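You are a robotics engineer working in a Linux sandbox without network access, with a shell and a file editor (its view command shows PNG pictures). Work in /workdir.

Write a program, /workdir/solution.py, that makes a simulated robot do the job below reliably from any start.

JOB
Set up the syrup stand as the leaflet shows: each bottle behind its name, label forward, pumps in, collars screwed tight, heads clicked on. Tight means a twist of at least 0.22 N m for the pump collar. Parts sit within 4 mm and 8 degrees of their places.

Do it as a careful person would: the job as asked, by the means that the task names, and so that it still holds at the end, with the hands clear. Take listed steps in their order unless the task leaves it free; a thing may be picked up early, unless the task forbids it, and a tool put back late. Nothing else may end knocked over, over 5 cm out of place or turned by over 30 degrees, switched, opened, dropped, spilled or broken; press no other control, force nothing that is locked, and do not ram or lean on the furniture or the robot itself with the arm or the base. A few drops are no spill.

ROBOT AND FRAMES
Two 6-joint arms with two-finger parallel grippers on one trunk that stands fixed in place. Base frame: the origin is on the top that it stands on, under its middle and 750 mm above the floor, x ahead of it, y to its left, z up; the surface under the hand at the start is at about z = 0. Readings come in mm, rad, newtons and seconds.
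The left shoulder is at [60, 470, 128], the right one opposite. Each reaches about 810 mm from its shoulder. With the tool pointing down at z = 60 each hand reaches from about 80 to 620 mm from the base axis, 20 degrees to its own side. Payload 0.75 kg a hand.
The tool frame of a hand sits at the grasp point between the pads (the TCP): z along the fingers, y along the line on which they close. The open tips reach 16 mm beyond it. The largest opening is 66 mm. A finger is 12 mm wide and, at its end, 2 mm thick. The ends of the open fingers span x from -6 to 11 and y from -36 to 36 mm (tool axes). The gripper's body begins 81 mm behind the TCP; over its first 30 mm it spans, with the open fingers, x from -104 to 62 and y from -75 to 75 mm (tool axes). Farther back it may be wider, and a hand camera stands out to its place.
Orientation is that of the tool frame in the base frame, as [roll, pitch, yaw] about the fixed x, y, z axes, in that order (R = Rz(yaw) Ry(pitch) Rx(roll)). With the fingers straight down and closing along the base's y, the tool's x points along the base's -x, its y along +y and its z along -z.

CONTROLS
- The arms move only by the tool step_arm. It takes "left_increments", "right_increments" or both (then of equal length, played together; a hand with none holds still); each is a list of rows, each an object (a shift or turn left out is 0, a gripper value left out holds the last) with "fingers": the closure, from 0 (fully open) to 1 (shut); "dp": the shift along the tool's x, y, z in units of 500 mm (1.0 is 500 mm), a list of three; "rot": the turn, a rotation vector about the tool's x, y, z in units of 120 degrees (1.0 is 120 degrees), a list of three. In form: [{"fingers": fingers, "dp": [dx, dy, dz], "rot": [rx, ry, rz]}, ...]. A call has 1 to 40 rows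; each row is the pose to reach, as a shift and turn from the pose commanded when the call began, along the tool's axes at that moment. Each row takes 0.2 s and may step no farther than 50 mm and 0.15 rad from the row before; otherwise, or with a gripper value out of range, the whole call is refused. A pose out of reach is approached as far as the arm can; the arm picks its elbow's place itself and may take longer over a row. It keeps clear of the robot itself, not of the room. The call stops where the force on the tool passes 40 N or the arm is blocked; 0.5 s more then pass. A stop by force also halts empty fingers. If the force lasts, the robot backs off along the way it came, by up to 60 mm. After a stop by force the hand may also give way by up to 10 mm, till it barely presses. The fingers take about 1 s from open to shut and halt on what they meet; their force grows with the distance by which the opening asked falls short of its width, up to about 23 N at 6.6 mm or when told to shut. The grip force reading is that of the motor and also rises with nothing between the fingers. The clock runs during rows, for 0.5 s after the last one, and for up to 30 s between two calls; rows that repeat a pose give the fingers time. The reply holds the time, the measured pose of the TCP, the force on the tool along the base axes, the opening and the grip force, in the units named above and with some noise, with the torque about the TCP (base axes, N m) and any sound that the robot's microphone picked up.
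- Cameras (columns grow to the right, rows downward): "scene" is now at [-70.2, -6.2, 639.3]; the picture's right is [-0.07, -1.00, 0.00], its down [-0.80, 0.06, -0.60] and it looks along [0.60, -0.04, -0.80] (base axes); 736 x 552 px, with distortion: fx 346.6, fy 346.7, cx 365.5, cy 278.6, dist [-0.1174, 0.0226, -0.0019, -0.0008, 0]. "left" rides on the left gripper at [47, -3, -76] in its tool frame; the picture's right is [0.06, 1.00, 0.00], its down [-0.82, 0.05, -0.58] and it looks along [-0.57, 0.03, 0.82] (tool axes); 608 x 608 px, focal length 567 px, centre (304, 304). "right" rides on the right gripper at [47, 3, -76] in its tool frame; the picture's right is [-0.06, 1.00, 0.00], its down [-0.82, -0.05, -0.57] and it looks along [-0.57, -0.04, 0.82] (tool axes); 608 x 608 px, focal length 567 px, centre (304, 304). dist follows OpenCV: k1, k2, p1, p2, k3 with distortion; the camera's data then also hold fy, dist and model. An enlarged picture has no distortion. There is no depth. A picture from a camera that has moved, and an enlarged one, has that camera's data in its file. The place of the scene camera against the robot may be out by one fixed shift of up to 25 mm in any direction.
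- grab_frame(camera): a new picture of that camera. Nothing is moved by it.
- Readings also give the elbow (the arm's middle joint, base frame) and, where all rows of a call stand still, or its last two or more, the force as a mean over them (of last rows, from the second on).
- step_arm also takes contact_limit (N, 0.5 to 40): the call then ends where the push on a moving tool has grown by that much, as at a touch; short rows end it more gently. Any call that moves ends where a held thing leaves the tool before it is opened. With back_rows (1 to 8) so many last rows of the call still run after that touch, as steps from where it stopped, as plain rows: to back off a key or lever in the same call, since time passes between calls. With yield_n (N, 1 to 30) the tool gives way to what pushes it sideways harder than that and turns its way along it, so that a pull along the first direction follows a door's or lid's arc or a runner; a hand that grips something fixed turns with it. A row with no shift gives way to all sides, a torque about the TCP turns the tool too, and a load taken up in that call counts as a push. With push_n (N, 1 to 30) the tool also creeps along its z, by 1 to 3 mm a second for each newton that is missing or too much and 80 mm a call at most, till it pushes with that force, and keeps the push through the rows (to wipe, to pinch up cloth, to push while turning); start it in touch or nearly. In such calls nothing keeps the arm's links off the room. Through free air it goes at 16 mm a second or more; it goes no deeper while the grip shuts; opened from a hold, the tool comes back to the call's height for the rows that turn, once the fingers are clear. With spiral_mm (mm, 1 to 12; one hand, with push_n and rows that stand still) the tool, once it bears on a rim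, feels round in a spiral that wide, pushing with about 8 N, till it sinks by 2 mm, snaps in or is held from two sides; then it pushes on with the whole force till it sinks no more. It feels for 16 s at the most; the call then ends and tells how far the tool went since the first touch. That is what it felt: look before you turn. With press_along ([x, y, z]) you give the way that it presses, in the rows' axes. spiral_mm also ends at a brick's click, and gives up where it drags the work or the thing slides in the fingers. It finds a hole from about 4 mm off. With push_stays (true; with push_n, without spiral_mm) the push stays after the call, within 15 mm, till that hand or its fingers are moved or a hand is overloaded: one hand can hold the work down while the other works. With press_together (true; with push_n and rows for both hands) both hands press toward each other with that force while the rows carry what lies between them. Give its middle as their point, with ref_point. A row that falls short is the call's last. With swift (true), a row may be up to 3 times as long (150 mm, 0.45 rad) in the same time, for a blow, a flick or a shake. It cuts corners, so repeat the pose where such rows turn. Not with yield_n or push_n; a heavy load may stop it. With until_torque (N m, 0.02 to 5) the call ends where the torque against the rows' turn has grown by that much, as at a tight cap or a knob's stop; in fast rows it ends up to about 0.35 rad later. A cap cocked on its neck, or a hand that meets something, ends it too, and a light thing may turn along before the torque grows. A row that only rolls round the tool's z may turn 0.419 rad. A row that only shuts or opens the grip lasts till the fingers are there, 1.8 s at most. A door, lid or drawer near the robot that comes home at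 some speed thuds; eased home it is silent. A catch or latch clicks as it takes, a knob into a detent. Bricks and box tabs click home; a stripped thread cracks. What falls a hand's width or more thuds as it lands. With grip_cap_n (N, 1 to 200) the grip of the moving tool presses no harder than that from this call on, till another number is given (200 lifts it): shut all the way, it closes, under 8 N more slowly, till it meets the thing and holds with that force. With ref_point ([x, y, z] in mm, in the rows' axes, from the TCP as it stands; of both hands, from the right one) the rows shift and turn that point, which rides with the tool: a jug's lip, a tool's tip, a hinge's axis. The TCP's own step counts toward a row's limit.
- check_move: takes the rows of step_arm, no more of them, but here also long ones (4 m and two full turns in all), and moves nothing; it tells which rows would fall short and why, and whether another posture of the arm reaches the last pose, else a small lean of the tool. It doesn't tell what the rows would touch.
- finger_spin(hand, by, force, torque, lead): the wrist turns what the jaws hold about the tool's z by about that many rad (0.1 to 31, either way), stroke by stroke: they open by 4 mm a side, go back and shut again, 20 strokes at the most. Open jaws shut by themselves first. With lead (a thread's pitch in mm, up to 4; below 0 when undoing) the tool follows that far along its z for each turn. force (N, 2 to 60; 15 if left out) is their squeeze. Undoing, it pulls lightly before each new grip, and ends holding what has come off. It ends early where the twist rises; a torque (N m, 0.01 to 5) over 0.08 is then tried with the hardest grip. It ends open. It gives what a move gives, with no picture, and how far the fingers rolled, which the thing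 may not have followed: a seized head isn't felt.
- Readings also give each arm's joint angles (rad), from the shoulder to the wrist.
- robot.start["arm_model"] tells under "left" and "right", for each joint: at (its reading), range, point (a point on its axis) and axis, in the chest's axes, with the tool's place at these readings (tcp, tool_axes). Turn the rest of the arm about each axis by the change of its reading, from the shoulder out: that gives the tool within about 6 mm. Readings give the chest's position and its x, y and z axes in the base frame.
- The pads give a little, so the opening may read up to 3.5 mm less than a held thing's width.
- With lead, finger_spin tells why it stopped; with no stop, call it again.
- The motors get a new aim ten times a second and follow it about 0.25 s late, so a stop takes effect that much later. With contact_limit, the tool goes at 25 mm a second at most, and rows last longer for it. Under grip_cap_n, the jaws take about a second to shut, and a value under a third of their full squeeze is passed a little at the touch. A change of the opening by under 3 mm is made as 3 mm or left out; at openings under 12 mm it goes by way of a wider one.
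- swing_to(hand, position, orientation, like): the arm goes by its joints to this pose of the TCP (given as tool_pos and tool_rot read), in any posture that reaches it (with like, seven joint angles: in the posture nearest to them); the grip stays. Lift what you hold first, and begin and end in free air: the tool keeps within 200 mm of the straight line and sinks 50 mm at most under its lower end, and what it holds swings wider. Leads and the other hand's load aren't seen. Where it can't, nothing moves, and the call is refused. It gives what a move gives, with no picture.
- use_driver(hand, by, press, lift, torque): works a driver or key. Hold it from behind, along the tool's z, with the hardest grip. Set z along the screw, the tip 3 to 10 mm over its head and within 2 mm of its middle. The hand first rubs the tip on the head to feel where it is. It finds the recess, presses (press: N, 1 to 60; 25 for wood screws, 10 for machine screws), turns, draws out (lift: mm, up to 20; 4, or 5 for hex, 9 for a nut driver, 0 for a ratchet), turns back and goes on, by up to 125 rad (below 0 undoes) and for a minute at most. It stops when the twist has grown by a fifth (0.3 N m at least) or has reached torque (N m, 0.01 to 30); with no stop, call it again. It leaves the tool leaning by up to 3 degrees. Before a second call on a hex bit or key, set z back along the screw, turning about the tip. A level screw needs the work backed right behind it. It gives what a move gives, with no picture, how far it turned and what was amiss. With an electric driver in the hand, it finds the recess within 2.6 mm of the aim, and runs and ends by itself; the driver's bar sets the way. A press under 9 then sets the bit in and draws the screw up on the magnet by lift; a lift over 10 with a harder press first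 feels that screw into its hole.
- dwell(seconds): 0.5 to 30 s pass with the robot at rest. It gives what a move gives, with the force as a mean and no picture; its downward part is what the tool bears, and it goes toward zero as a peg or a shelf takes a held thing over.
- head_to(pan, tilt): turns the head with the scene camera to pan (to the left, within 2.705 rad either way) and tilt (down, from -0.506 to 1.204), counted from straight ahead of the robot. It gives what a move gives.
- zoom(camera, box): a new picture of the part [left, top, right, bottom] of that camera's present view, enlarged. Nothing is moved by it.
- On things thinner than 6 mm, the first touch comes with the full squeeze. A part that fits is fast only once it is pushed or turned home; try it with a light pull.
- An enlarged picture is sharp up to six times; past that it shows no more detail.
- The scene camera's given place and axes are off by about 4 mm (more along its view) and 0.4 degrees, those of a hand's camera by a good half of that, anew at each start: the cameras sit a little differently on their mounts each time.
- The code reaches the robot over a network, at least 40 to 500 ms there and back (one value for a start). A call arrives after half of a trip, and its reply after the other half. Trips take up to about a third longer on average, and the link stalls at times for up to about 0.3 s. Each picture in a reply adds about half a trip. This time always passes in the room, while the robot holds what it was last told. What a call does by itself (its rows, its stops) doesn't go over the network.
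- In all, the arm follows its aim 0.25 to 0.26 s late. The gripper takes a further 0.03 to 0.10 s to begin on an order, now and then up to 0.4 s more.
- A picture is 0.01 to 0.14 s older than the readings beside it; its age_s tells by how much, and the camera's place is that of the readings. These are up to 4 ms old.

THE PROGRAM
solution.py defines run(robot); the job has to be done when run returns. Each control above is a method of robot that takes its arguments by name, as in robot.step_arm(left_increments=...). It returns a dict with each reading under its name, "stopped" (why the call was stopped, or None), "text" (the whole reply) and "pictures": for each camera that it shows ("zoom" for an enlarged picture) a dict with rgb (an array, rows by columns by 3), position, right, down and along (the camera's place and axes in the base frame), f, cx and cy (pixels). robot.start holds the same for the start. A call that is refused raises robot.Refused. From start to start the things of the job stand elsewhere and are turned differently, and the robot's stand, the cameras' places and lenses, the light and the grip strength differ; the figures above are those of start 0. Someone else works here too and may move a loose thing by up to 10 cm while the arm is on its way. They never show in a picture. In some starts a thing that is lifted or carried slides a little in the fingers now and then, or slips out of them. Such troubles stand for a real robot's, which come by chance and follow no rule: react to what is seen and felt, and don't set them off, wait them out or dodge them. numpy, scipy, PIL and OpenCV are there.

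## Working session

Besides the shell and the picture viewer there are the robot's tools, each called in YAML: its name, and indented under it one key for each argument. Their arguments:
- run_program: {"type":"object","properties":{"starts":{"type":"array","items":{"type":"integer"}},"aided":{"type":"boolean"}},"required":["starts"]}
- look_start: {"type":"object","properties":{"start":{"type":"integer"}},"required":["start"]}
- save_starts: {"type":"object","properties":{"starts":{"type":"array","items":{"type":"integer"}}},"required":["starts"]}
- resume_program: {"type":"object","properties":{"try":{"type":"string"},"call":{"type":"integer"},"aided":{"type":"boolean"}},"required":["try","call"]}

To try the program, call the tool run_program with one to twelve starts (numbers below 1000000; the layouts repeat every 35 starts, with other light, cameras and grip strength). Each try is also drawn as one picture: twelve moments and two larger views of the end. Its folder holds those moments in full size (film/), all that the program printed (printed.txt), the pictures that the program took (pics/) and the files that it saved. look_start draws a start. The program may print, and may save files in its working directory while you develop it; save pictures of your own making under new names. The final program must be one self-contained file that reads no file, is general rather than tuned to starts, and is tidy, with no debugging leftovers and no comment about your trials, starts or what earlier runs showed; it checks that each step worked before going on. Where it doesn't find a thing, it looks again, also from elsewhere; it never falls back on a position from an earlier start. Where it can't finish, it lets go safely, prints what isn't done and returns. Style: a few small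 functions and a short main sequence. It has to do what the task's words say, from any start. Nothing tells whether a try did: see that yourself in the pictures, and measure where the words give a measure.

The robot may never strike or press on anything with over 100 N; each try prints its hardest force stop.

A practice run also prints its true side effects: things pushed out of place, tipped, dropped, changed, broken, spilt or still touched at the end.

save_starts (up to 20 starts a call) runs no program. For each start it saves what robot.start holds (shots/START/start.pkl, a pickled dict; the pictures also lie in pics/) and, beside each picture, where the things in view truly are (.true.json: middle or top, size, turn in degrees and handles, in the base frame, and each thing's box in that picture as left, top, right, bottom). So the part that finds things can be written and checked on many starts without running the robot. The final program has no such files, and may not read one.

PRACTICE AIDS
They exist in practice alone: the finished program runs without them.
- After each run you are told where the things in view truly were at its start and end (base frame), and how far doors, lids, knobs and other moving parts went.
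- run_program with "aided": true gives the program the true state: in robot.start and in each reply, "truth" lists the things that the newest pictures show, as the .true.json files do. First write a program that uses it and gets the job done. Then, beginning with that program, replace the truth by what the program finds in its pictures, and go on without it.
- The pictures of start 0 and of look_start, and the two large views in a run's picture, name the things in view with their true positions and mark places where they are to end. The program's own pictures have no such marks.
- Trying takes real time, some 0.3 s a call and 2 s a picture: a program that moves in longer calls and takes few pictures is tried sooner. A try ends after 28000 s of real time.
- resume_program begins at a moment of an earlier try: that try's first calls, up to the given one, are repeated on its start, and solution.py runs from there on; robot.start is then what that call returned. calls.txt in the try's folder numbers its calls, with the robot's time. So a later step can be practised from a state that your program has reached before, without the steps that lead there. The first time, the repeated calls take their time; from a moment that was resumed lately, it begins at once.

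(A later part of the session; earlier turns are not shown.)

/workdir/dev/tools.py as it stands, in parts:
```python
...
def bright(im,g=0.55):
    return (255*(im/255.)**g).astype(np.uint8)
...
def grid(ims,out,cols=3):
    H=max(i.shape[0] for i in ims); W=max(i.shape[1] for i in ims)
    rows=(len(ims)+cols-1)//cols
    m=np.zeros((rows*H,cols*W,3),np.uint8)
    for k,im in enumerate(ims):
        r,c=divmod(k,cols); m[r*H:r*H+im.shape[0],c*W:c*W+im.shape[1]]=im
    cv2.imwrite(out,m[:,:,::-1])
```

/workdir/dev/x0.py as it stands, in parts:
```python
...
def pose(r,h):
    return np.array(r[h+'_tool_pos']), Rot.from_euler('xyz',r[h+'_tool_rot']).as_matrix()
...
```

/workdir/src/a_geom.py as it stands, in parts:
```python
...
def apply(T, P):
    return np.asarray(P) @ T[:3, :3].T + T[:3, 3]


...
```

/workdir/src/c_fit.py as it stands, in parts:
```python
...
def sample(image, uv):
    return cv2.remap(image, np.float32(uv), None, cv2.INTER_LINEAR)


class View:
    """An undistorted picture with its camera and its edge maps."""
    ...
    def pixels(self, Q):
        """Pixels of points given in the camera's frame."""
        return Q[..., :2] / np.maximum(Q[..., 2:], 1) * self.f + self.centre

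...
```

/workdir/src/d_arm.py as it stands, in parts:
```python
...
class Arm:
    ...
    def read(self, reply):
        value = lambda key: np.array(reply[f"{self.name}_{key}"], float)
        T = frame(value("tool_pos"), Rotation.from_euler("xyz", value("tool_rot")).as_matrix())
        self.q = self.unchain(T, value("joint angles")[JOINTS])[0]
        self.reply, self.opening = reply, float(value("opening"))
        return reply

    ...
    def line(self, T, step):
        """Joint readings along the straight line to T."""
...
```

```bash
cd /workdir; ls; ls src dev tmp runs; wc -l src/*.py dev/*.py; cat src/a_geom.py src/b_shapes.py
```

```text
dev
pics
runs
shots
solution.py
src
start0
tmp
dev:
e1.py
e2.py
e3.py
e4.py
edge0.py
kin0.py
rec.py
tools.py
vis0.py
x0.py

runs:
002_start1
004_start0
005_start0
006_start0
007_start0
007_start1
007_start2
008_start0
009_start0

src:
a_geom.py
b_shapes.py
c_fit.py
d_arm.py

tmp:
a.png
b.png
c1.py
c2.py
c3.py
c4.py
cat.py
chk.py
f1.py
g.py
g2.py
m0.png
m18.png
m27.png
m9.png
mont.py
   63 src/a_geom.py
   62 src/b_shapes.py
  119 src/c_fit.py
  148 src/d_arm.py
   10 dev/e1.py
   35 dev/e2.py
   34 dev/e3.py
   38 dev/e4.py
   82 dev/edge0.py
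   28 dev/kin0.py
   26 dev/rec.py
   17 dev/tools.py
  118 dev/vis0.py
   37 dev/x0.py
  817 total
import cv2
import numpy as np
from numpy.linalg import inv, norm
from scipy.spatial import ConvexHull
from scipy.spatial.transform import Rotation


class Trouble(Exception):
    """A step did not work out."""


# ---------------------------------------------------------------- frames (mm, degrees)

def spin(v):
    return cv2.Rodrigues(np.asarray(v, float))[0]


def rotvec(R):
    return Rotation.from_matrix(R[:3, :3]).as_rotvec()


def frame(p=(0, 0, 0), R=np.eye(3)):
    T = np.eye(4)
    T[:3, :3], T[:3, 3] = R, p
    return T


def nudge(x):
    """Frame from a shift and a rotation vector."""
    return frame(x[:3], spin(np.radians(x[3:6])))


def upright(x=0, y=0, z=0, yaw=0):
    return nudge([x, y, z, 0, 0, yaw])


def raised(T, dz):
    return upright(z=dz) @ T


def apply(T, P):
    return np.asarray(P) @ T[:3, :3].T + T[:3, 3]


def yaw_of(T):
    return np.degrees(np.arctan2(T[1, 0], T[0, 0]))


def lean_of(T):
    return np.degrees(np.arccos(np.clip(T[2, 2], -1, 1)))


def wrap(angle):
    return (angle + 180) % 360 - 180


def hand_pose(p, yaw, tilt=0):
    """Tool pose whose camera looks towards `yaw`, with the fingers tilted that way by `tilt`."""
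    return upright(*p, yaw) @ nudge([0, 0, 0, 0, 180 - tilt, 0])


def spread_of(*sigmas):
    return np.diag(np.square(np.hstack(sigmas).astype(float)))


# ---------------------------------------------------------------- shapes

def box(x0, x1, y0, y1, z0, z1):
    return [(x, y, z) for x in (x0, x1) for y in (y0, y1) for z in (z0, z1)]


def lathe(*profile, n=36):
    a = np.arange(n) * 2 * np.pi / n
    return np.vstack([np.c_[r * np.cos(a), r * np.sin(a), np.full(n, z)] for r, z in profile])


class Shape:
    """A union of convex pieces, with sample points along their edges."""

    def __init__(self, *pieces, step=3.0):
        self.planes, rows = [], []
        for pts in pieces:
            pts = np.array(pts, float)
            hull = ConvexHull(pts)
            self.planes.append(np.unique(hull.equations.round(4), axis=0))
            for i, others in enumerate(hull.neighbors):
                for j in others[others > i]:
                    n1, n2 = hull.equations[[i, j], :3]
                    if n1 @ n2 < 0.99999:
                        a, b = pts[np.intersect1d(hull.simplices[i], hull.simplices[j])]
                        size = norm(b - a)
                        n = max(1, round(size / step))
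                        rows += [np.r_[a + (b - a) * (k + 0.5) / n, (b - a) / size, n1, n2, size / n / step]
                                 for k in range(n)]
        self.points, self.along, self.n1, self.n2, weight = np.split(np.array(rows), [3, 6, 9, 12], axis=1)
        self.weight = weight[:, 0]
        self.crease = (self.n1 * self.n2).sum(1) < 0.87

    def hides(self, P, eye):
        """Which of the points are hidden from `eye` by this shape."""
        hidden = np.zeros(len(P), bool)
        for planes in self.planes:
            start, rate = P @ planes[:, :3].T + planes[:, 3] + 0.15, (eye - P) @ planes[:, :3].T
            t = -start / np.where(np.abs(rate) < 1e-9, 1e-9, rate)
            enter, leave = np.where(rate <= -1e-9, t, 0).max(1), np.where(rate > -1e-9, t, 1).min(1)
            hidden |= np.maximum(enter, 0) < np.minimum(leave, 1)
        return hidden

    def outline(self, eye):
        """Indices of the edge points that show from `eye`."""
        front1, front2 = (((eye - self.points) * n).sum(1) > 0 for n in (self.n1, self.n2))
        i = np.flatnonzero((front1 != front2) | (front1 & self.crease))
        return i[~self.hides(self.points[i], eye)]

    def distance(self, P):
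        """Lower bound of the distance from each point to the shape."""
        return np.min([(P @ planes[:, :3].T + planes[:, 3]).max(-1) for planes in self.planes], axis=0)


def bar(x0, x1, y0, y1):
    return box(x0, x1, y0, y1, 10, 31) + box(x0 + 2, x1 - 2, y0 + 2, y1 - 2, 31, 34)


STAND = Shape(bar(26, 42, -128, 128), bar(-42, -26, -128, 128),
              *[bar(-26, 26, a, b) for a, b in ((-128, -111), (-59, -26), (26, 59), (111, 128))], step=4)
```

```bash
cd /workdir; cat src/c_fit.py src/d_arm.py; cat dev/rec.py dev/e4.py dev/tools.py
```

```text
# ---------------------------------------------------------------- fitting shapes to pictures

def sample(image, uv):
    return cv2.remap(image, np.float32(uv), None, cv2.INTER_LINEAR)


class View:
    """An undistorted picture with its camera and its edge maps."""

    def __init__(self, picture):
        self.rgb, self.f = picture["rgb"], picture["f"]
        self.centre = np.array([picture["cx"], picture["cy"]]) - 0.5
        axes = np.array([picture["right"], picture["down"], picture["along"]]).T
        self.pose = frame(picture["position"], Rotation.from_matrix(axes).as_matrix())
        level = np.log(cv2.GaussianBlur(np.float32(self.rgb), (0, 0), 0.8) + 15)
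        self.gx, self.gy = cv2.Sobel(level, -1, 1, 0) / 8, cv2.Sobel(level, -1, 0, 1) / 8
        self.blockers, self.maps = [], {}

    def pixels(self, Q):
        """Pixels of points given in the camera's frame."""
        return Q[..., :2] / np.maximum(Q[..., 2:], 1) * self.f + self.centre

    def shows(self, Q):
        """Which points, given in the camera's frame, are in the picture and not hidden."""
        uv = self.pixels(Q)
        ok = (uv > 3).all(-1) & (uv < np.array(self.rgb.shape[1::-1]) - 4).all(-1) & (Q[..., 2] > 20)
        for shape, T in self.blockers:
            M = inv(T) @ self.pose
            ok &= ~shape.hides(apply(M, Q), M[:3, 3])
        return ok

    def edges(self, blur):
        """Edge strength (0..1) for eight directions, widened by `blur` pixels."""
        if blur not in self.maps:
            if blur:
                disc = cv2.getStructuringElement(cv2.MORPH_ELLIPSE, (blur | 1, blur | 1))
                maps = [cv2.GaussianBlur(cv2.dilate(m, disc), (0, 0), 0.6 * blur) for m in self.edges(0)]
            else:
                g = [np.sqrt(np.square(self.gx * np.cos(a) + self.gy * np.sin(a)).mean(2))
                     for a in np.arange(8) * np.pi / 8]
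                maps = [1 - 1 / (1 + np.square(np.maximum(g[k] - g[k - 4], 0) / 0.02)) for k in range(8)]
            self.maps[blur] = np.float32(maps)
            self.maps[blur][:, [0, -1]] = self.maps[blur][:, :, [0, -1]] = 0
        return self.maps[blur]

    def edge_at(self, blur, u, v, normal):
        maps = self.edges(blur)
        way = np.round(np.arctan2(normal[..., 1], normal[..., 0]) * 8 / np.pi).astype(int) % 8
        return maps[way, (v + 0.5).astype(int).clip(0, maps.shape[1] - 1),
                    (u + 0.5).astype(int).clip(0, maps.shape[2] - 1)]


def linearise(shape, views, to_cameras, x, root):
    """Per view: outline pixels, their normals, their change with the whitened unknowns, and weights."""
    moved, out = [to_cameras(x + 1e-3 * column) for column in root.T], []
    for k, (view, M) in enumerate(zip(views, to_cameras(x))):
        i = shape.outline(inv(M)[:3, 3])
        i = i[view.shows(apply(M, shape.points[i]))]
        if len(i) > 5:
            P = shape.points[i]
            uv = view.pixels(apply(M, P))
            t = view.pixels(apply(M, P + shape.along[i])) - uv
            normal = np.c_[t[:, 1], -t[:, 0]] / (norm(t, axis=1, keepdims=True) + 1e-9)
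            J = np.stack([(view.pixels(apply(m[k], P)) - uv) * 1e3 for m in moved], -1)
            out.append((view, uv, normal, J, shape.weight[i]))
    if not out:
        raise Trouble("a part is out of sight")
    return out


def search(lines, z0, blurs, size=1500):
    """Coarse-to-fine random search for the step that lays the outline on edges."""
    rng, n = np.random.default_rng(0), len(z0)
    tries = np.vstack([np.zeros(n), 1.2 * rng.normal(size=(3 * size, n)) - z0])
    motion = sum(np.einsum("nia,nib->ab", J, J) / len(J) for _, _, _, J, _ in lines) / len(lines)
    total = sum(line[4].sum() for line in lines)
    for blur in blurs:
        score = -0.004 * np.square(tries + z0).sum(1)
        for view, uv, normal, J, weight in lines:
            u, v = (uv[:, k, None] + J[:, k] @ tries.T for k in (0, 1))
            score += weight @ view.edge_at(blur, u, v, normal[:, None]) / total
        best = tries[np.argsort(-score)[:size // 15]]
        jitter = np.linalg.cholesky(inv(4 * np.eye(n) + motion * min(n, 6) / max(blur, 1) ** 2))
        tries = np.vstack([best, np.repeat(best, 14, 0) + rng.normal(size=(14 * len(best), n)) @ jitter.T])
    return best[0]


def snap(lines, z0, reach):
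    """Robust least-squares step onto the nearest edges; also its information and the outline's support."""
    s, rows = np.linspace(-reach, reach, 33), []
    for view, uv, normal, J, weight in lines:
        at = uv[:, None] + s[:, None] * normal[:, None]
        g = np.square(sample(view.gx, at) * normal[:, None, :1] + sample(view.gy, at) * normal[:, None, 1:]).mean(2)
        peaks = (g > np.roll(g, 1, 1)) & (g >= np.roll(g, -1, 1)) & (np.abs(s) < reach)
        strength = peaks * g / (g + 0.015 ** 2)
        j = (strength * np.exp(-2 * (s / reach) ** 2)).argmax(1)
        rows.append(np.c_[s[j], weight, weight * strength[np.arange(len(j)), j], np.einsum("ni,nia->na", normal, J)])
    rows = np.vstack(rows)
    gap, weight, found, A, z = rows[:, 0], rows[:, 1], rows[:, 2], rows[:, 3:], np.zeros(len(z0))
    for _ in range(6):
        miss = gap - A @ z
        w = found / (1 + (4 * miss / reach) ** 2) / 1.5 ** 2
        info = A.T @ (A * w[:, None]) + np.eye(len(z))
        z = np.linalg.solve(info, A.T @ (w * gap) - z0)
    return z, info, found[np.abs(miss) < 0.6 * reach].sum() / weight.sum()


def fit(shape, views, to_cameras, x0, spread, blurs=(9, 9, 5, 5, 3, 3, 0, 0)):
    """Unknowns near x0 for which `to_cameras(x)` lays the shape on the views; their spread; the support (0..1)."""
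    root, z = np.linalg.cholesky(spread), np.zeros(len(x0))
    for part in (blurs[:len(blurs) // 2], blurs[len(blurs) // 2:]):
        if part:
            z += search(linearise(shape, views, to_cameras, x0 + root @ z, root), z, part)
    for reach in (4, 3, 2.5, 2):
        step, info, support = snap(linearise(shape, views, to_cameras, x0 + root @ z, root), z, reach)
        z += step
    return x0 + root @ z, root @ inv(info) @ root.T, support


# ---------------------------------------------------------------- arms

JOINTS = [0, 1, 3, 4, 5, 6]
TURN_WEIGHT = np.array([1, 1, 1, 200, 200, 200.0])


class Arm:
    """One arm, moved in true poses: its readings are corrected by `error`, which is found by eye."""

    def __init__(self, robot, name):
        self.robot, self.name, self.side = robot, name, 1 if name == "left" else -1
        model, chest = robot.start["arm_model"][name], np.array(robot.start["chest position"])
        self.zero, self.limits = np.array(model["at"])[JOINTS], np.array(model["range"])[JOINTS]
        self.pivots = np.array(model["point"])[JOINTS] + chest
        self.axes = np.array([a / norm(a) for a in np.array(model["axis"])[JOINTS]])
        self.rest = frame(model["tcp"] + chest, Rotation.from_matrix(np.array(model["tool_axes"]).T).as_matrix())
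        # joint offsets, camera mount, arm base
        self.error = np.zeros(18)
        self.spread = spread_of([1.5, 1, 1, 4, 2, 1.5], [2] * 3, [0.3] * 3, [8] * 3, [0.3] * 3)
        # how far the command must lead each joint against friction, going down and going up
        self.lead = np.array([[-5, -24, -13, -6, -6, -5], [5, 2, 2, 2, 4, 5]]) / 1000
        self.read(robot.start)
        self.mount = inv(self.chain(self.q)[0]) @ View(robot.start["pictures"][name]).pose
        self.command, self.anchored = self.chain(self.q)[0], False

    def chain(self, q):
        """Tool pose, and joint axes and pivots, at these joint angles."""
        T, axes, pivots = np.eye(4), [], []
        for axis, pivot, angle in zip(self.axes, self.pivots, q - self.zero):
            axes.append(T[:3, :3] @ axis)
            pivots.append(apply(T, pivot))
            R = spin(axis * angle)
            T = T @ frame(pivot - R @ pivot, R)
        return T @ self.rest, np.array(axes), np.array(pivots)

    def unchain(self, T, q):
        """Joint angles near q for a tool pose, and how far they miss it."""
        for _ in range(40):
            S, axes, pivots = self.chain(q)
            miss = np.r_[T[:3, 3] - S[:3, 3], rotvec(T[:3, :3] @ S[:3, :3].T)] * TURN_WEIGHT
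            if norm(miss) < 0.02:
                break
            J = np.r_[np.cross(axes, S[:3, 3] - pivots).T, axes.T] * TURN_WEIGHT[:, None]
            step = np.linalg.solve(J.T @ J + 20 * np.eye(6), J.T @ miss)
            q = np.clip(q + step * min(1, 0.4 / np.abs(step).max()), *self.limits.T)
        return q, norm(miss)

    def tool(self, q=None, error=None):
        q, error = self.q if q is None else q, self.error if error is None else error
        base = frame(self.pivots[1]) @ nudge(error[12:]) @ frame(-self.pivots[1])
        return base @ self.chain(q + np.radians(error[:6]))[0]

    def camera(self, q=None, error=None):
        return self.tool(q, error) @ self.mount @ nudge((self.error if error is None else error)[6:12])

    def solve(self, T, q):
        """Joint readings near q at which the tool truly is at T, and how far they miss it."""
        base, offsets = frame(self.pivots[1]) @ nudge(self.error[12:]) @ frame(-self.pivots[1]), np.radians(self.error[:6])
        q, miss = self.unchain(inv(base) @ T, q + offsets)
        return q - offsets, miss

    def read(self, reply):
        value = lambda key: np.array(reply[f"{self.name}_{key}"], float)
        T = frame(value("tool_pos"), Rotation.from_euler("xyz", value("tool_rot")).as_matrix())
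        self.q = self.unchain(T, value("joint angles")[JOINTS])[0]
        self.reply, self.opening = reply, float(value("opening"))
        return reply

    def play(self, poses, fingers=None, **options):
        """Send commanded poses as rows."""
        rows = []
        for T in poses:
            D = inv(self.command) @ T
            rows.append({"dp": (D[:3, 3] / 500).tolist(), "rot": (rotvec(D) / np.radians(120)).tolist()})
            if fingers is not None:
                rows[-1]["fingers"] = fingers
        reply = self.read(self.robot.step_arm(**{self.name + "_increments": rows}, **options))
        self.command = poses[-1]
        if reply["stopped"] or "out of reach" in reply["text"]:
            self.lose_command()
        return reply

    def lose_command(self):
        self.command, self.anchored = self.chain(self.q + self.lead.mean(0))[0], False

    def anchor(self):
        """In free air: make the commanded pose known exactly."""
        if not self.anchored:
            T = self.command
            self.read(self.robot.swing_to(hand=self.name, position=T[:3, 3].tolist(), like=self.reply[self.name + "_joint angles"],
                                          orientation=Rotation.from_matrix(T[:3, :3]).as_euler("xyz").tolist()))
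            self.anchored = True

    def follow(self, path, hold=1, **options):
        """Go through joint readings, one a row, with each joint led by its friction."""
        poses, last, aim = [self.command], self.q, self.unchain(self.command, self.q)[0]
        lead, way = aim - self.q, np.zeros(6, int)
        for q in path:
            way = np.where(np.abs(q - last) > 4e-4, np.sign(q - last), way).astype(int)
            lead, last = np.where(way > 0, self.lead[1], np.where(way < 0, self.lead[0], lead)), q
            T, D = self.chain(q + lead)[0], inv(poses[-1]) @ self.chain(q + lead)[0]
            n = int(max(norm(D[:3, 3]) / 49, norm(rotvec(D)) / 0.148)) + 1
            poses += [poses[-1] @ frame(D[:3, 3] * k / n, spin(rotvec(D) * k / n)) for k in range(1, n + 1)]
        poses = poses[1:] + [poses[-1]] * hold
        for i in range(0, len(poses), 40):
            reply = self.play(poses[i:i + 40], **options)
            if self.command is not poses[min(i + 39, len(poses) - 1)]:
                return reply
        if not options.keys() - {"fingers"} and self.anchored:
            seen = np.clip(last + lead - self.q, self.lead.min(0) - 0.01, self.lead.max(0) + 0.01)
            self.lead = np.where([way < 0, way > 0], seen, self.lead)
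        return reply

    def line(self, T, step):
        """Joint readings along the straight line to T."""
        S, q, path = self.tool(), self.q, []
        turn = rotvec(inv(S) @ T)
        n = int(max(norm(T[:3, 3] - S[:3, 3]) / step, norm(turn) / 0.12)) + 1
        for k in range(1, n + 1):
            q, miss = self.solve(frame(S[:3, 3] + (T[:3, 3] - S[:3, 3]) * k / n, S[:3, :3] @ spin(turn * k / n)), q)
            if miss > 1:
                raise Trouble(f"the {self.name} arm cannot reach")
            path.append(q)
        return path

    def move(self, T, step=30, **options):
        return self.follow(self.line(T, step), **options)

    def settle(self, T, within=0.6, tries=6):
        """Creep up on T until the readings say that the tool is there."""
        for _ in range(tries):
            D = inv(self.tool()) @ T
            if max(norm(D[:3, 3]), 80 * norm(rotvec(D))) < within:
                break
            self.move(T, 8)

    def grip(self, opening, **options):
        """Set the fingers' opening; 0 shuts them on what is between."""
        return self.play([self.command] * 2, fingers=float(np.clip(1 - opening / 66, 0, 1)), **options)

    def look(self, box=None):
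        reply = self.robot.zoom(camera=self.name, box=box) if box else self.robot.grab_frame(camera=self.name)
        view = View(reply["pictures"]["zoom" if box else self.name])
        view.q = self.unchain(view.pose @ inv(self.mount), self.q)[0]
        view.pose = self.camera(view.q)
        return view


import pickle, time
np.set_printoptions(suppress=True, linewidth=200, precision=2)
class Rec:
    """dev: records all calls"""
    def __init__(s, robot):
        s.robot, s.start, s.Refused, s.log = robot, robot.start, robot.Refused, []
        s.last = None; s.n = 0
    def __getattr__(s, name):
        def call(**kw):
            s.n += 1
            r = getattr(s.robot, name)(**kw)
            s.log.append((name, kw, {k: v for k, v in r.items() if k != 'pictures'}, {c: {k: v for k, v in p.items() if k != 'rgb'} for c, p in r['pictures'].items()}))
            s.last = r
            extra = [l for l in r['text'].split('\n') if not l.startswith(('left_', 'right_', 'chest', 'head pan', 'clock', 'left joints', 'right joints', 'stops so far', 'taken')) and 'of its own' not in l]
            if extra and name != 'check_move': print('      [%d %s]' % (s.n, name), ' | '.join(extra)[:400])
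            return r
        return call
def overlay(v, items, s=1.5, im=None):
    if im is None: im = cv2.resize((255*(v.rgb/255.)**.6).astype(np.uint8), None, fx=s, fy=s, interpolation=cv2.INTER_CUBIC)
    for n, (shape, M) in enumerate(items):
        Q = apply(M, shape.points[shape.outline(inv(M)[:3, 3])])
        for a, b in v.pixels(Q[v.shows(Q)]):
            cv2.circle(im, (int(round(((a+.5)*s-.5)*16)), int(round(((b+.5)*s-.5)*16))), 10, [(255,255,0),(0,255,255),(255,0,255)][n % 3], -1, cv2.LINE_AA, 4)
    return im
def run(robot):
    robot=Rec(robot); OUT=[]
    arm=Arm(robot,'right'); arm.anchor()
    S=upright(263,-80)
    V=[]
    def to(T,q=None):
        arm.move(T,hold=3)
        D=inv(arm.tool())@T; print('  first',D[:3,3],np.degrees(rotvec(D)),'lead',(arm.lead*1000).round().ravel())
    for p,yaw,tilt in [([263,-220,200],90,0),([200,-130,200],0,0),([150,-200,190],45,0),([300,-300,250],110,25),([263,-80,220],90,-15),([330,-120,200],180,0)]:
        to(hand_pose(p,yaw,tilt)); v=arm.look(); V.append(v)
        arm.error,arm.spread,sup=fit(STAND,[v],lambda e:[inv(arm.camera(v.q,e))@S],arm.error,arm.spread+spread_of([.03]*6,[0]*12))
        print(sup,arm.error)
    def shot(tag,T,boxes):
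        to(T)
        for k in range(4):
            n=robot.n; arm.settle(T,tries=1); D=inv(arm.tool())@T
            if n==robot.n: break
            print('     settle',D[:3,3],np.degrees(rotvec(D)))
        v=arm.look(); OUT.append((tag,v.rgb,v.f,v.centre,v.pose,arm.tool(v.q),arm.opening))
        for P,half in boxes:
            u=v.pixels(apply(inv(v.pose),P)); Z=apply(inv(v.pose),P)[2]; h=max(half*v.f/Z,51)
            u=np.clip(u,h,608-h); w=arm.look([float(a) for a in np.r_[u-h,u+h]]); OUT.append((tag+'z',w.rgb,w.f,w.centre,w.pose,arm.tool(w.q),arm.opening))
    to(hand_pose([250,-250,250],90,0))
    shot('pump',hand_pose([330,-310,190],0,25),[([383,-310,140],30)])
    shot('pumpside',hand_pose([310,-310,110],0,45),[([383,-310,135],35),([383,-310,85],45)])
    to(hand_pose([280,-310,200],0,20))
    shot('head',hand_pose([165,-408,40],0,30),[([217,-418,10],42)])
    shot('headtop',hand_pose([217,-408,60],0,-25),[([217,-418,10],42)])
    to(hand_pose([200,-330,150],40,0))
    shot('collar',hand_pose([150,-290,35],90,30),[([150,-246,10],25)])
    shot('collartop',hand_pose([150,-246,60],90,-25),[([150,-246,10],25)])
    to(hand_pose([200,-200,200],70,0))
    shot('bottle',hand_pose([172,-10,130],90,45),[([172,86,120],35)])
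    for o in (40,20,0):
        arm.grip(o); v=arm.look(); OUT.append(('open%d'%o,v.rgb,v.f,v.centre,v.pose,arm.tool(v.q),arm.opening))
    arm.grip(66)
    to(hand_pose([200,-200,200],70,0))
    pickle.dump(OUT,open('out.pkl','wb'))
import numpy as np, cv2, json, pickle
from scipy.spatial.transform import Rotation as Rot
def loadpic(f):
    p=json.load(open(f.replace('.png','.json'))); p={k:(np.array(v) if isinstance(v,list) else v) for k,v in p.items()}
    p['rgb']=cv2.imread(f)[:,:,::-1].copy(); return p
def bright(im,g=0.55):
    return (255*(im/255.)**g).astype(np.uint8)
def show(im,out,s=1):
    if s!=1: im=cv2.resize(im,None,fx=s,fy=s,interpolation=cv2.INTER_CUBIC)
    cv2.imwrite(out,im[:,:,::-1])
def grid(ims,out,cols=3):
    H=max(i.shape[0] for i in ims); W=max(i.shape[1] for i in ims)
    rows=(len(ims)+cols-1)//cols
    m=np.zeros((rows*H,cols*W,3),np.uint8)
    for k,im in enumerate(ims):
        r,c=divmod(k,cols); m[r*H:r*H+im.shape[0],c*W:c*W+im.shape[1]]=im
    cv2.imwrite(out,m[:,:,::-1])
```

```bash
cd /workdir; cat > tmp/v1.py <<'E'
import pickle,sys; sys.path.insert(0,'dev')
from tools import *
O=pickle.load(open('runs/009_start0/out.pkl','rb'))
for i,o in enumerate(O): print(i,o[0],o[1].shape,round(o[2]),o[4][:3,3].round(1),o[6])
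grid([bright(o[1],.65) for o in O if o[0] in('pumpz','pumpsidez','pumpside')],'tmp/a.png',2)
grid([bright(o[1],.55) for o in O if o[0] in('headz','headtopz','collarz','collartopz')],'tmp/b.png',2)
E
python3 tmp/v1.py
```

```text
0 pump (608, 608, 3) 567 [ 255.7 -309.8  239.7] 66.0
1 pumpz (608, 608, 3) 1621 [ 255.7 -309.8  239.9] 66.0
2 pumpside (608, 608, 3) 567 [ 224.3 -309.1  133.6] 66.0
3 pumpsidez (608, 608, 3) 1354 [ 224.2 -309.2  133.5] 66.0
4 pumpsidez (608, 608, 3) 1113 [ 224.2 -309.2  133.5] 66.0
5 head (608, 608, 3) 567 [ 107.2 -392.1  112.5] 64.4
6 headz (608, 608, 3) 1018 [ 107.2 -392.1  112.4] 64.4
7 headtop (608, 608, 3) 567 [ 203.8 -419.9  135.5] 66.0
8 headtopz (608, 608, 3) 910 [ 204.  -419.9  135.6] 66.0
9 collar (608, 608, 3) 567 [ 145.7 -378.2   88.9] 66.0
10 collarz (608, 608, 3) 1852 [ 145.7 -378.2   88.9] 66.0
11 collartop (608, 608, 3) 567 [ 146.7 -255.1  144.1] 66.0
12 collartopz (608, 608, 3) 1625 [ 146.7 -255.1  144.1] 66.0
13 bottle (608, 608, 3) 567 [169.9 -95.7 144.6] 66.0
14 bottlez (608, 608, 3) 1591 [169.9 -95.7 144.8] 66.0
15 open40 (608, 608, 3) 567 [169.4 -95.9 145.2] 40.0
16 open20 (608, 608, 3) 567 [169.2 -95.7 145.8] 20.0
17 open0 (608, 608, 3) 567 [169.9 -95.9 145.7] 0.0
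```

View /workdir/tmp/a.png

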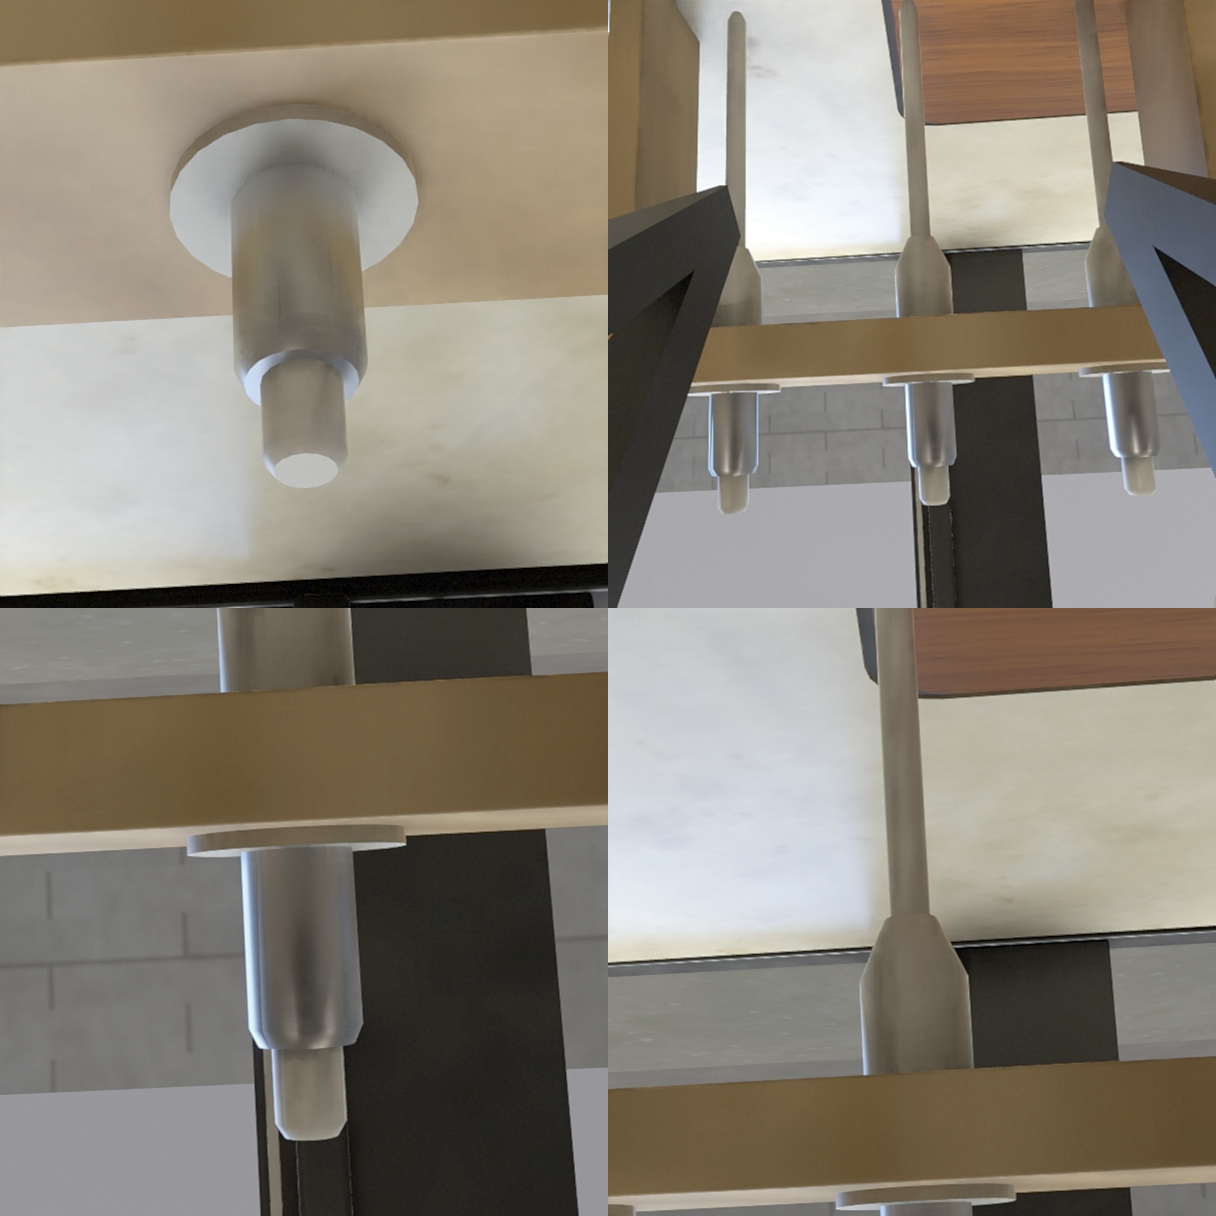

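View /workdir/tmp/b.png

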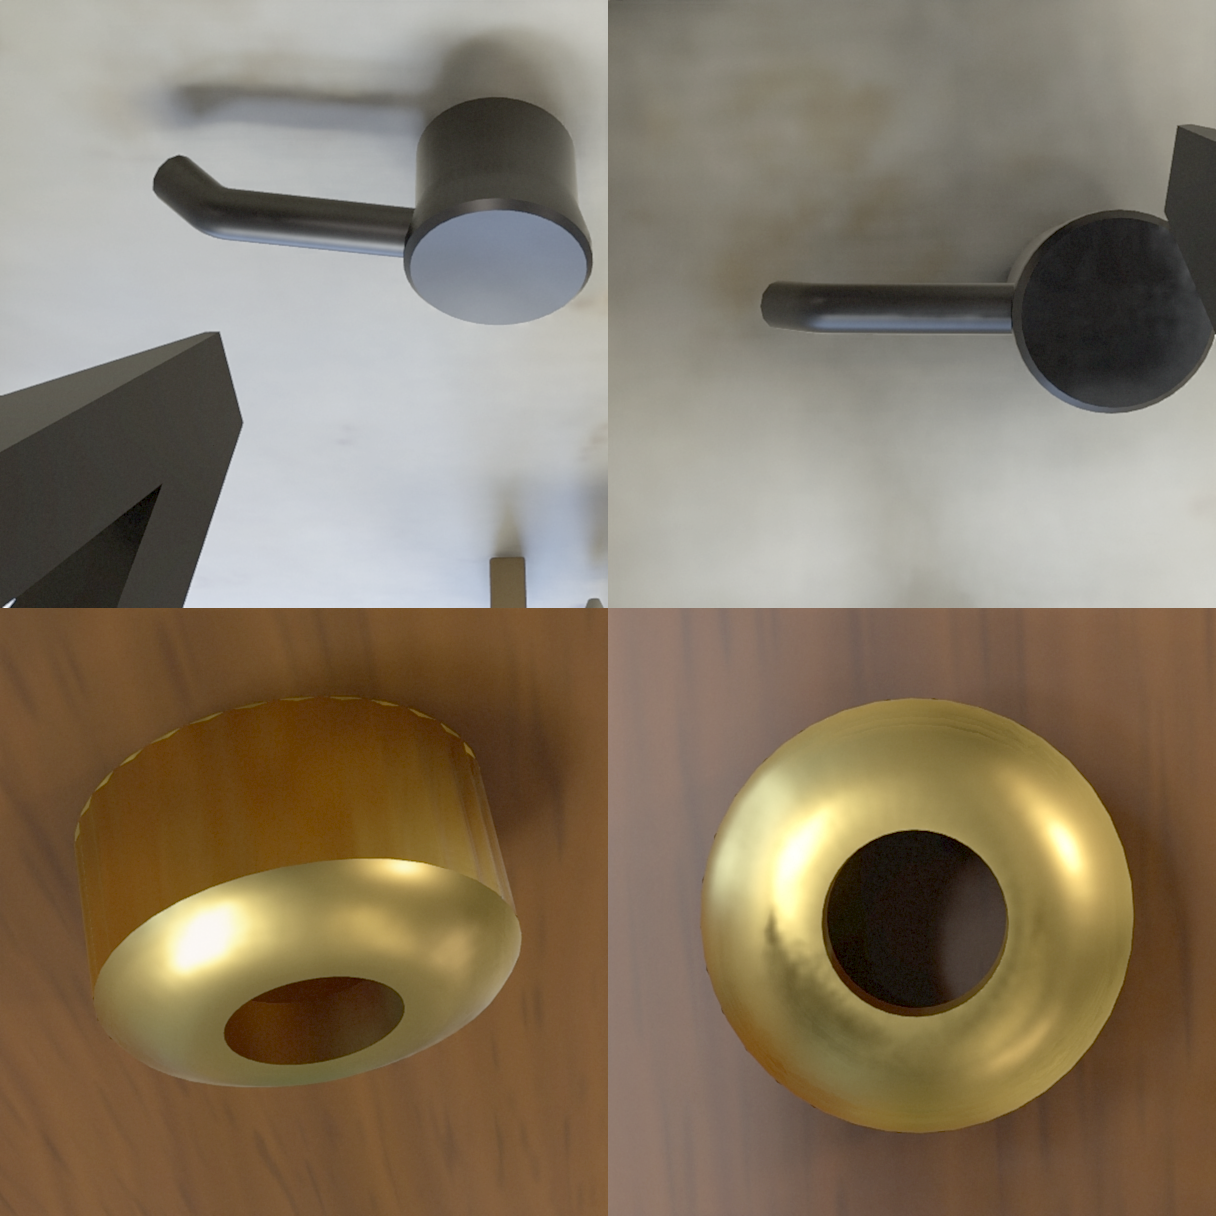

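View /workdir/start0/pics/000_scene.png

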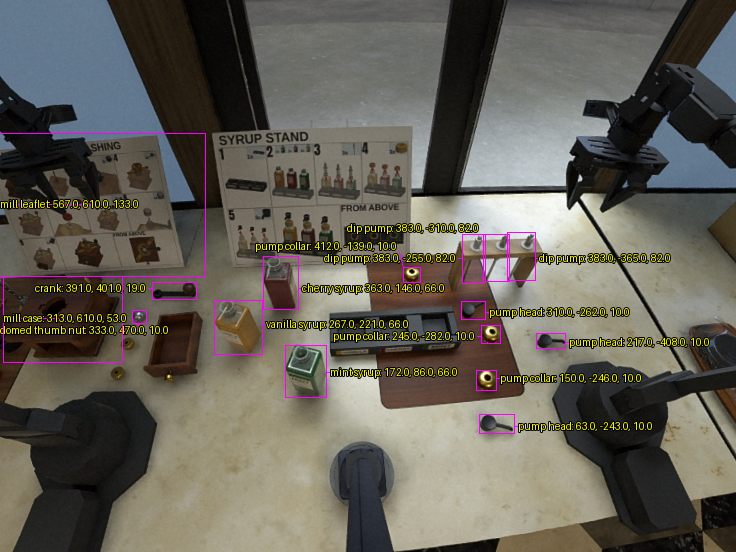

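```bash
cd /workdir; cat > dev/meas.py <<'E'
import pickle,sys; sys.path.insert(0,'dev')
from tools import *
exec(open('src/a_geom.py').read()); exec(open('src/b_shapes.py').read()); exec(open('src/c_fit.py').read())
def mk(o):
    v=View(dict(rgb=o[1],f=o[2],cx=o[3][0]+.5,cy=o[3][1]+.5,right=o[4][:3,0],down=o[4][:3,1],along=o[4][:3,2],position=o[4][:3,3])); return v
def plane(v,o,ex,ey,xr,yr,s=8,g=.6,tick=5):
    xs=np.arange(xr[0],xr[1],1/s); ys=np.arange(yr[1],yr[0],-1/s)
    P=np.array(o)+xs[None,:,None]*np.array(ex)+ys[:,None,None]*np.array(ey)
    im=bright(sample(v.rgb,v.pixels(apply(inv(v.pose),P))),g).copy()
    ov=im.copy()
    for x in np.arange(np.ceil(xr[0]/tick)*tick,xr[1],tick):
        u=int(round((x-xr[0])*s)); cv2.line(ov,(u,0),(u,im.shape[0]),(0,255,255),1); cv2.putText(im,'%d'%x,(u+1,12),0,.38,(255,0,0),1)
    for y in np.arange(np.ceil(yr[0]/tick)*tick,yr[1],tick):
        u=int(round((yr[1]-y)*s)); cv2.line(ov,(0,u),(im.shape[1],u),(0,255,255),1); cv2.putText(im,'%d'%y,(0,u-1),0,.38,(255,0,0),1)
    return (im*.75+ov*.25).astype(np.uint8)
def side(v,p,xr,yr,**k):
    d=np.r_[p[:2],0]-v.pose[:3,3]; d[2]=0; d/=norm(d)
    return plane(v,np.r_[p[:2],0],np.cross(d,[0,0,1]),[0,0,1],xr,yr,**k)
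E
cat > tmp/v2.py <<'E'
exec(open('dev/meas.py').read())
O=pickle.load(open('runs/009_start0/out.pkl','rb')); V=[mk(o) for o in O]
grid([side(V[3],[383,-310],(-20,20),(95,165),s=10),side(V[4],[383,-310],(-20,20),(50,120),s=10),side(V[2],[383,-310],(-20,20),(-5,65),s=10)],'tmp/a.png',3)
grid([side(V[14],[172,86],(-35,35),(85,145),s=10),side(V[13],[172,86],(-50,50),(-5,145),s=4.5,tick=10)],'tmp/b.png',3)
E
python3 tmp/v2.py; cat shots/0/pics/000_scene.true.json | python3 -c "
import json,sys
for t in json.load(sys.stdin): print(t)" | cut -c1-300
```

```text
time_s
things
```

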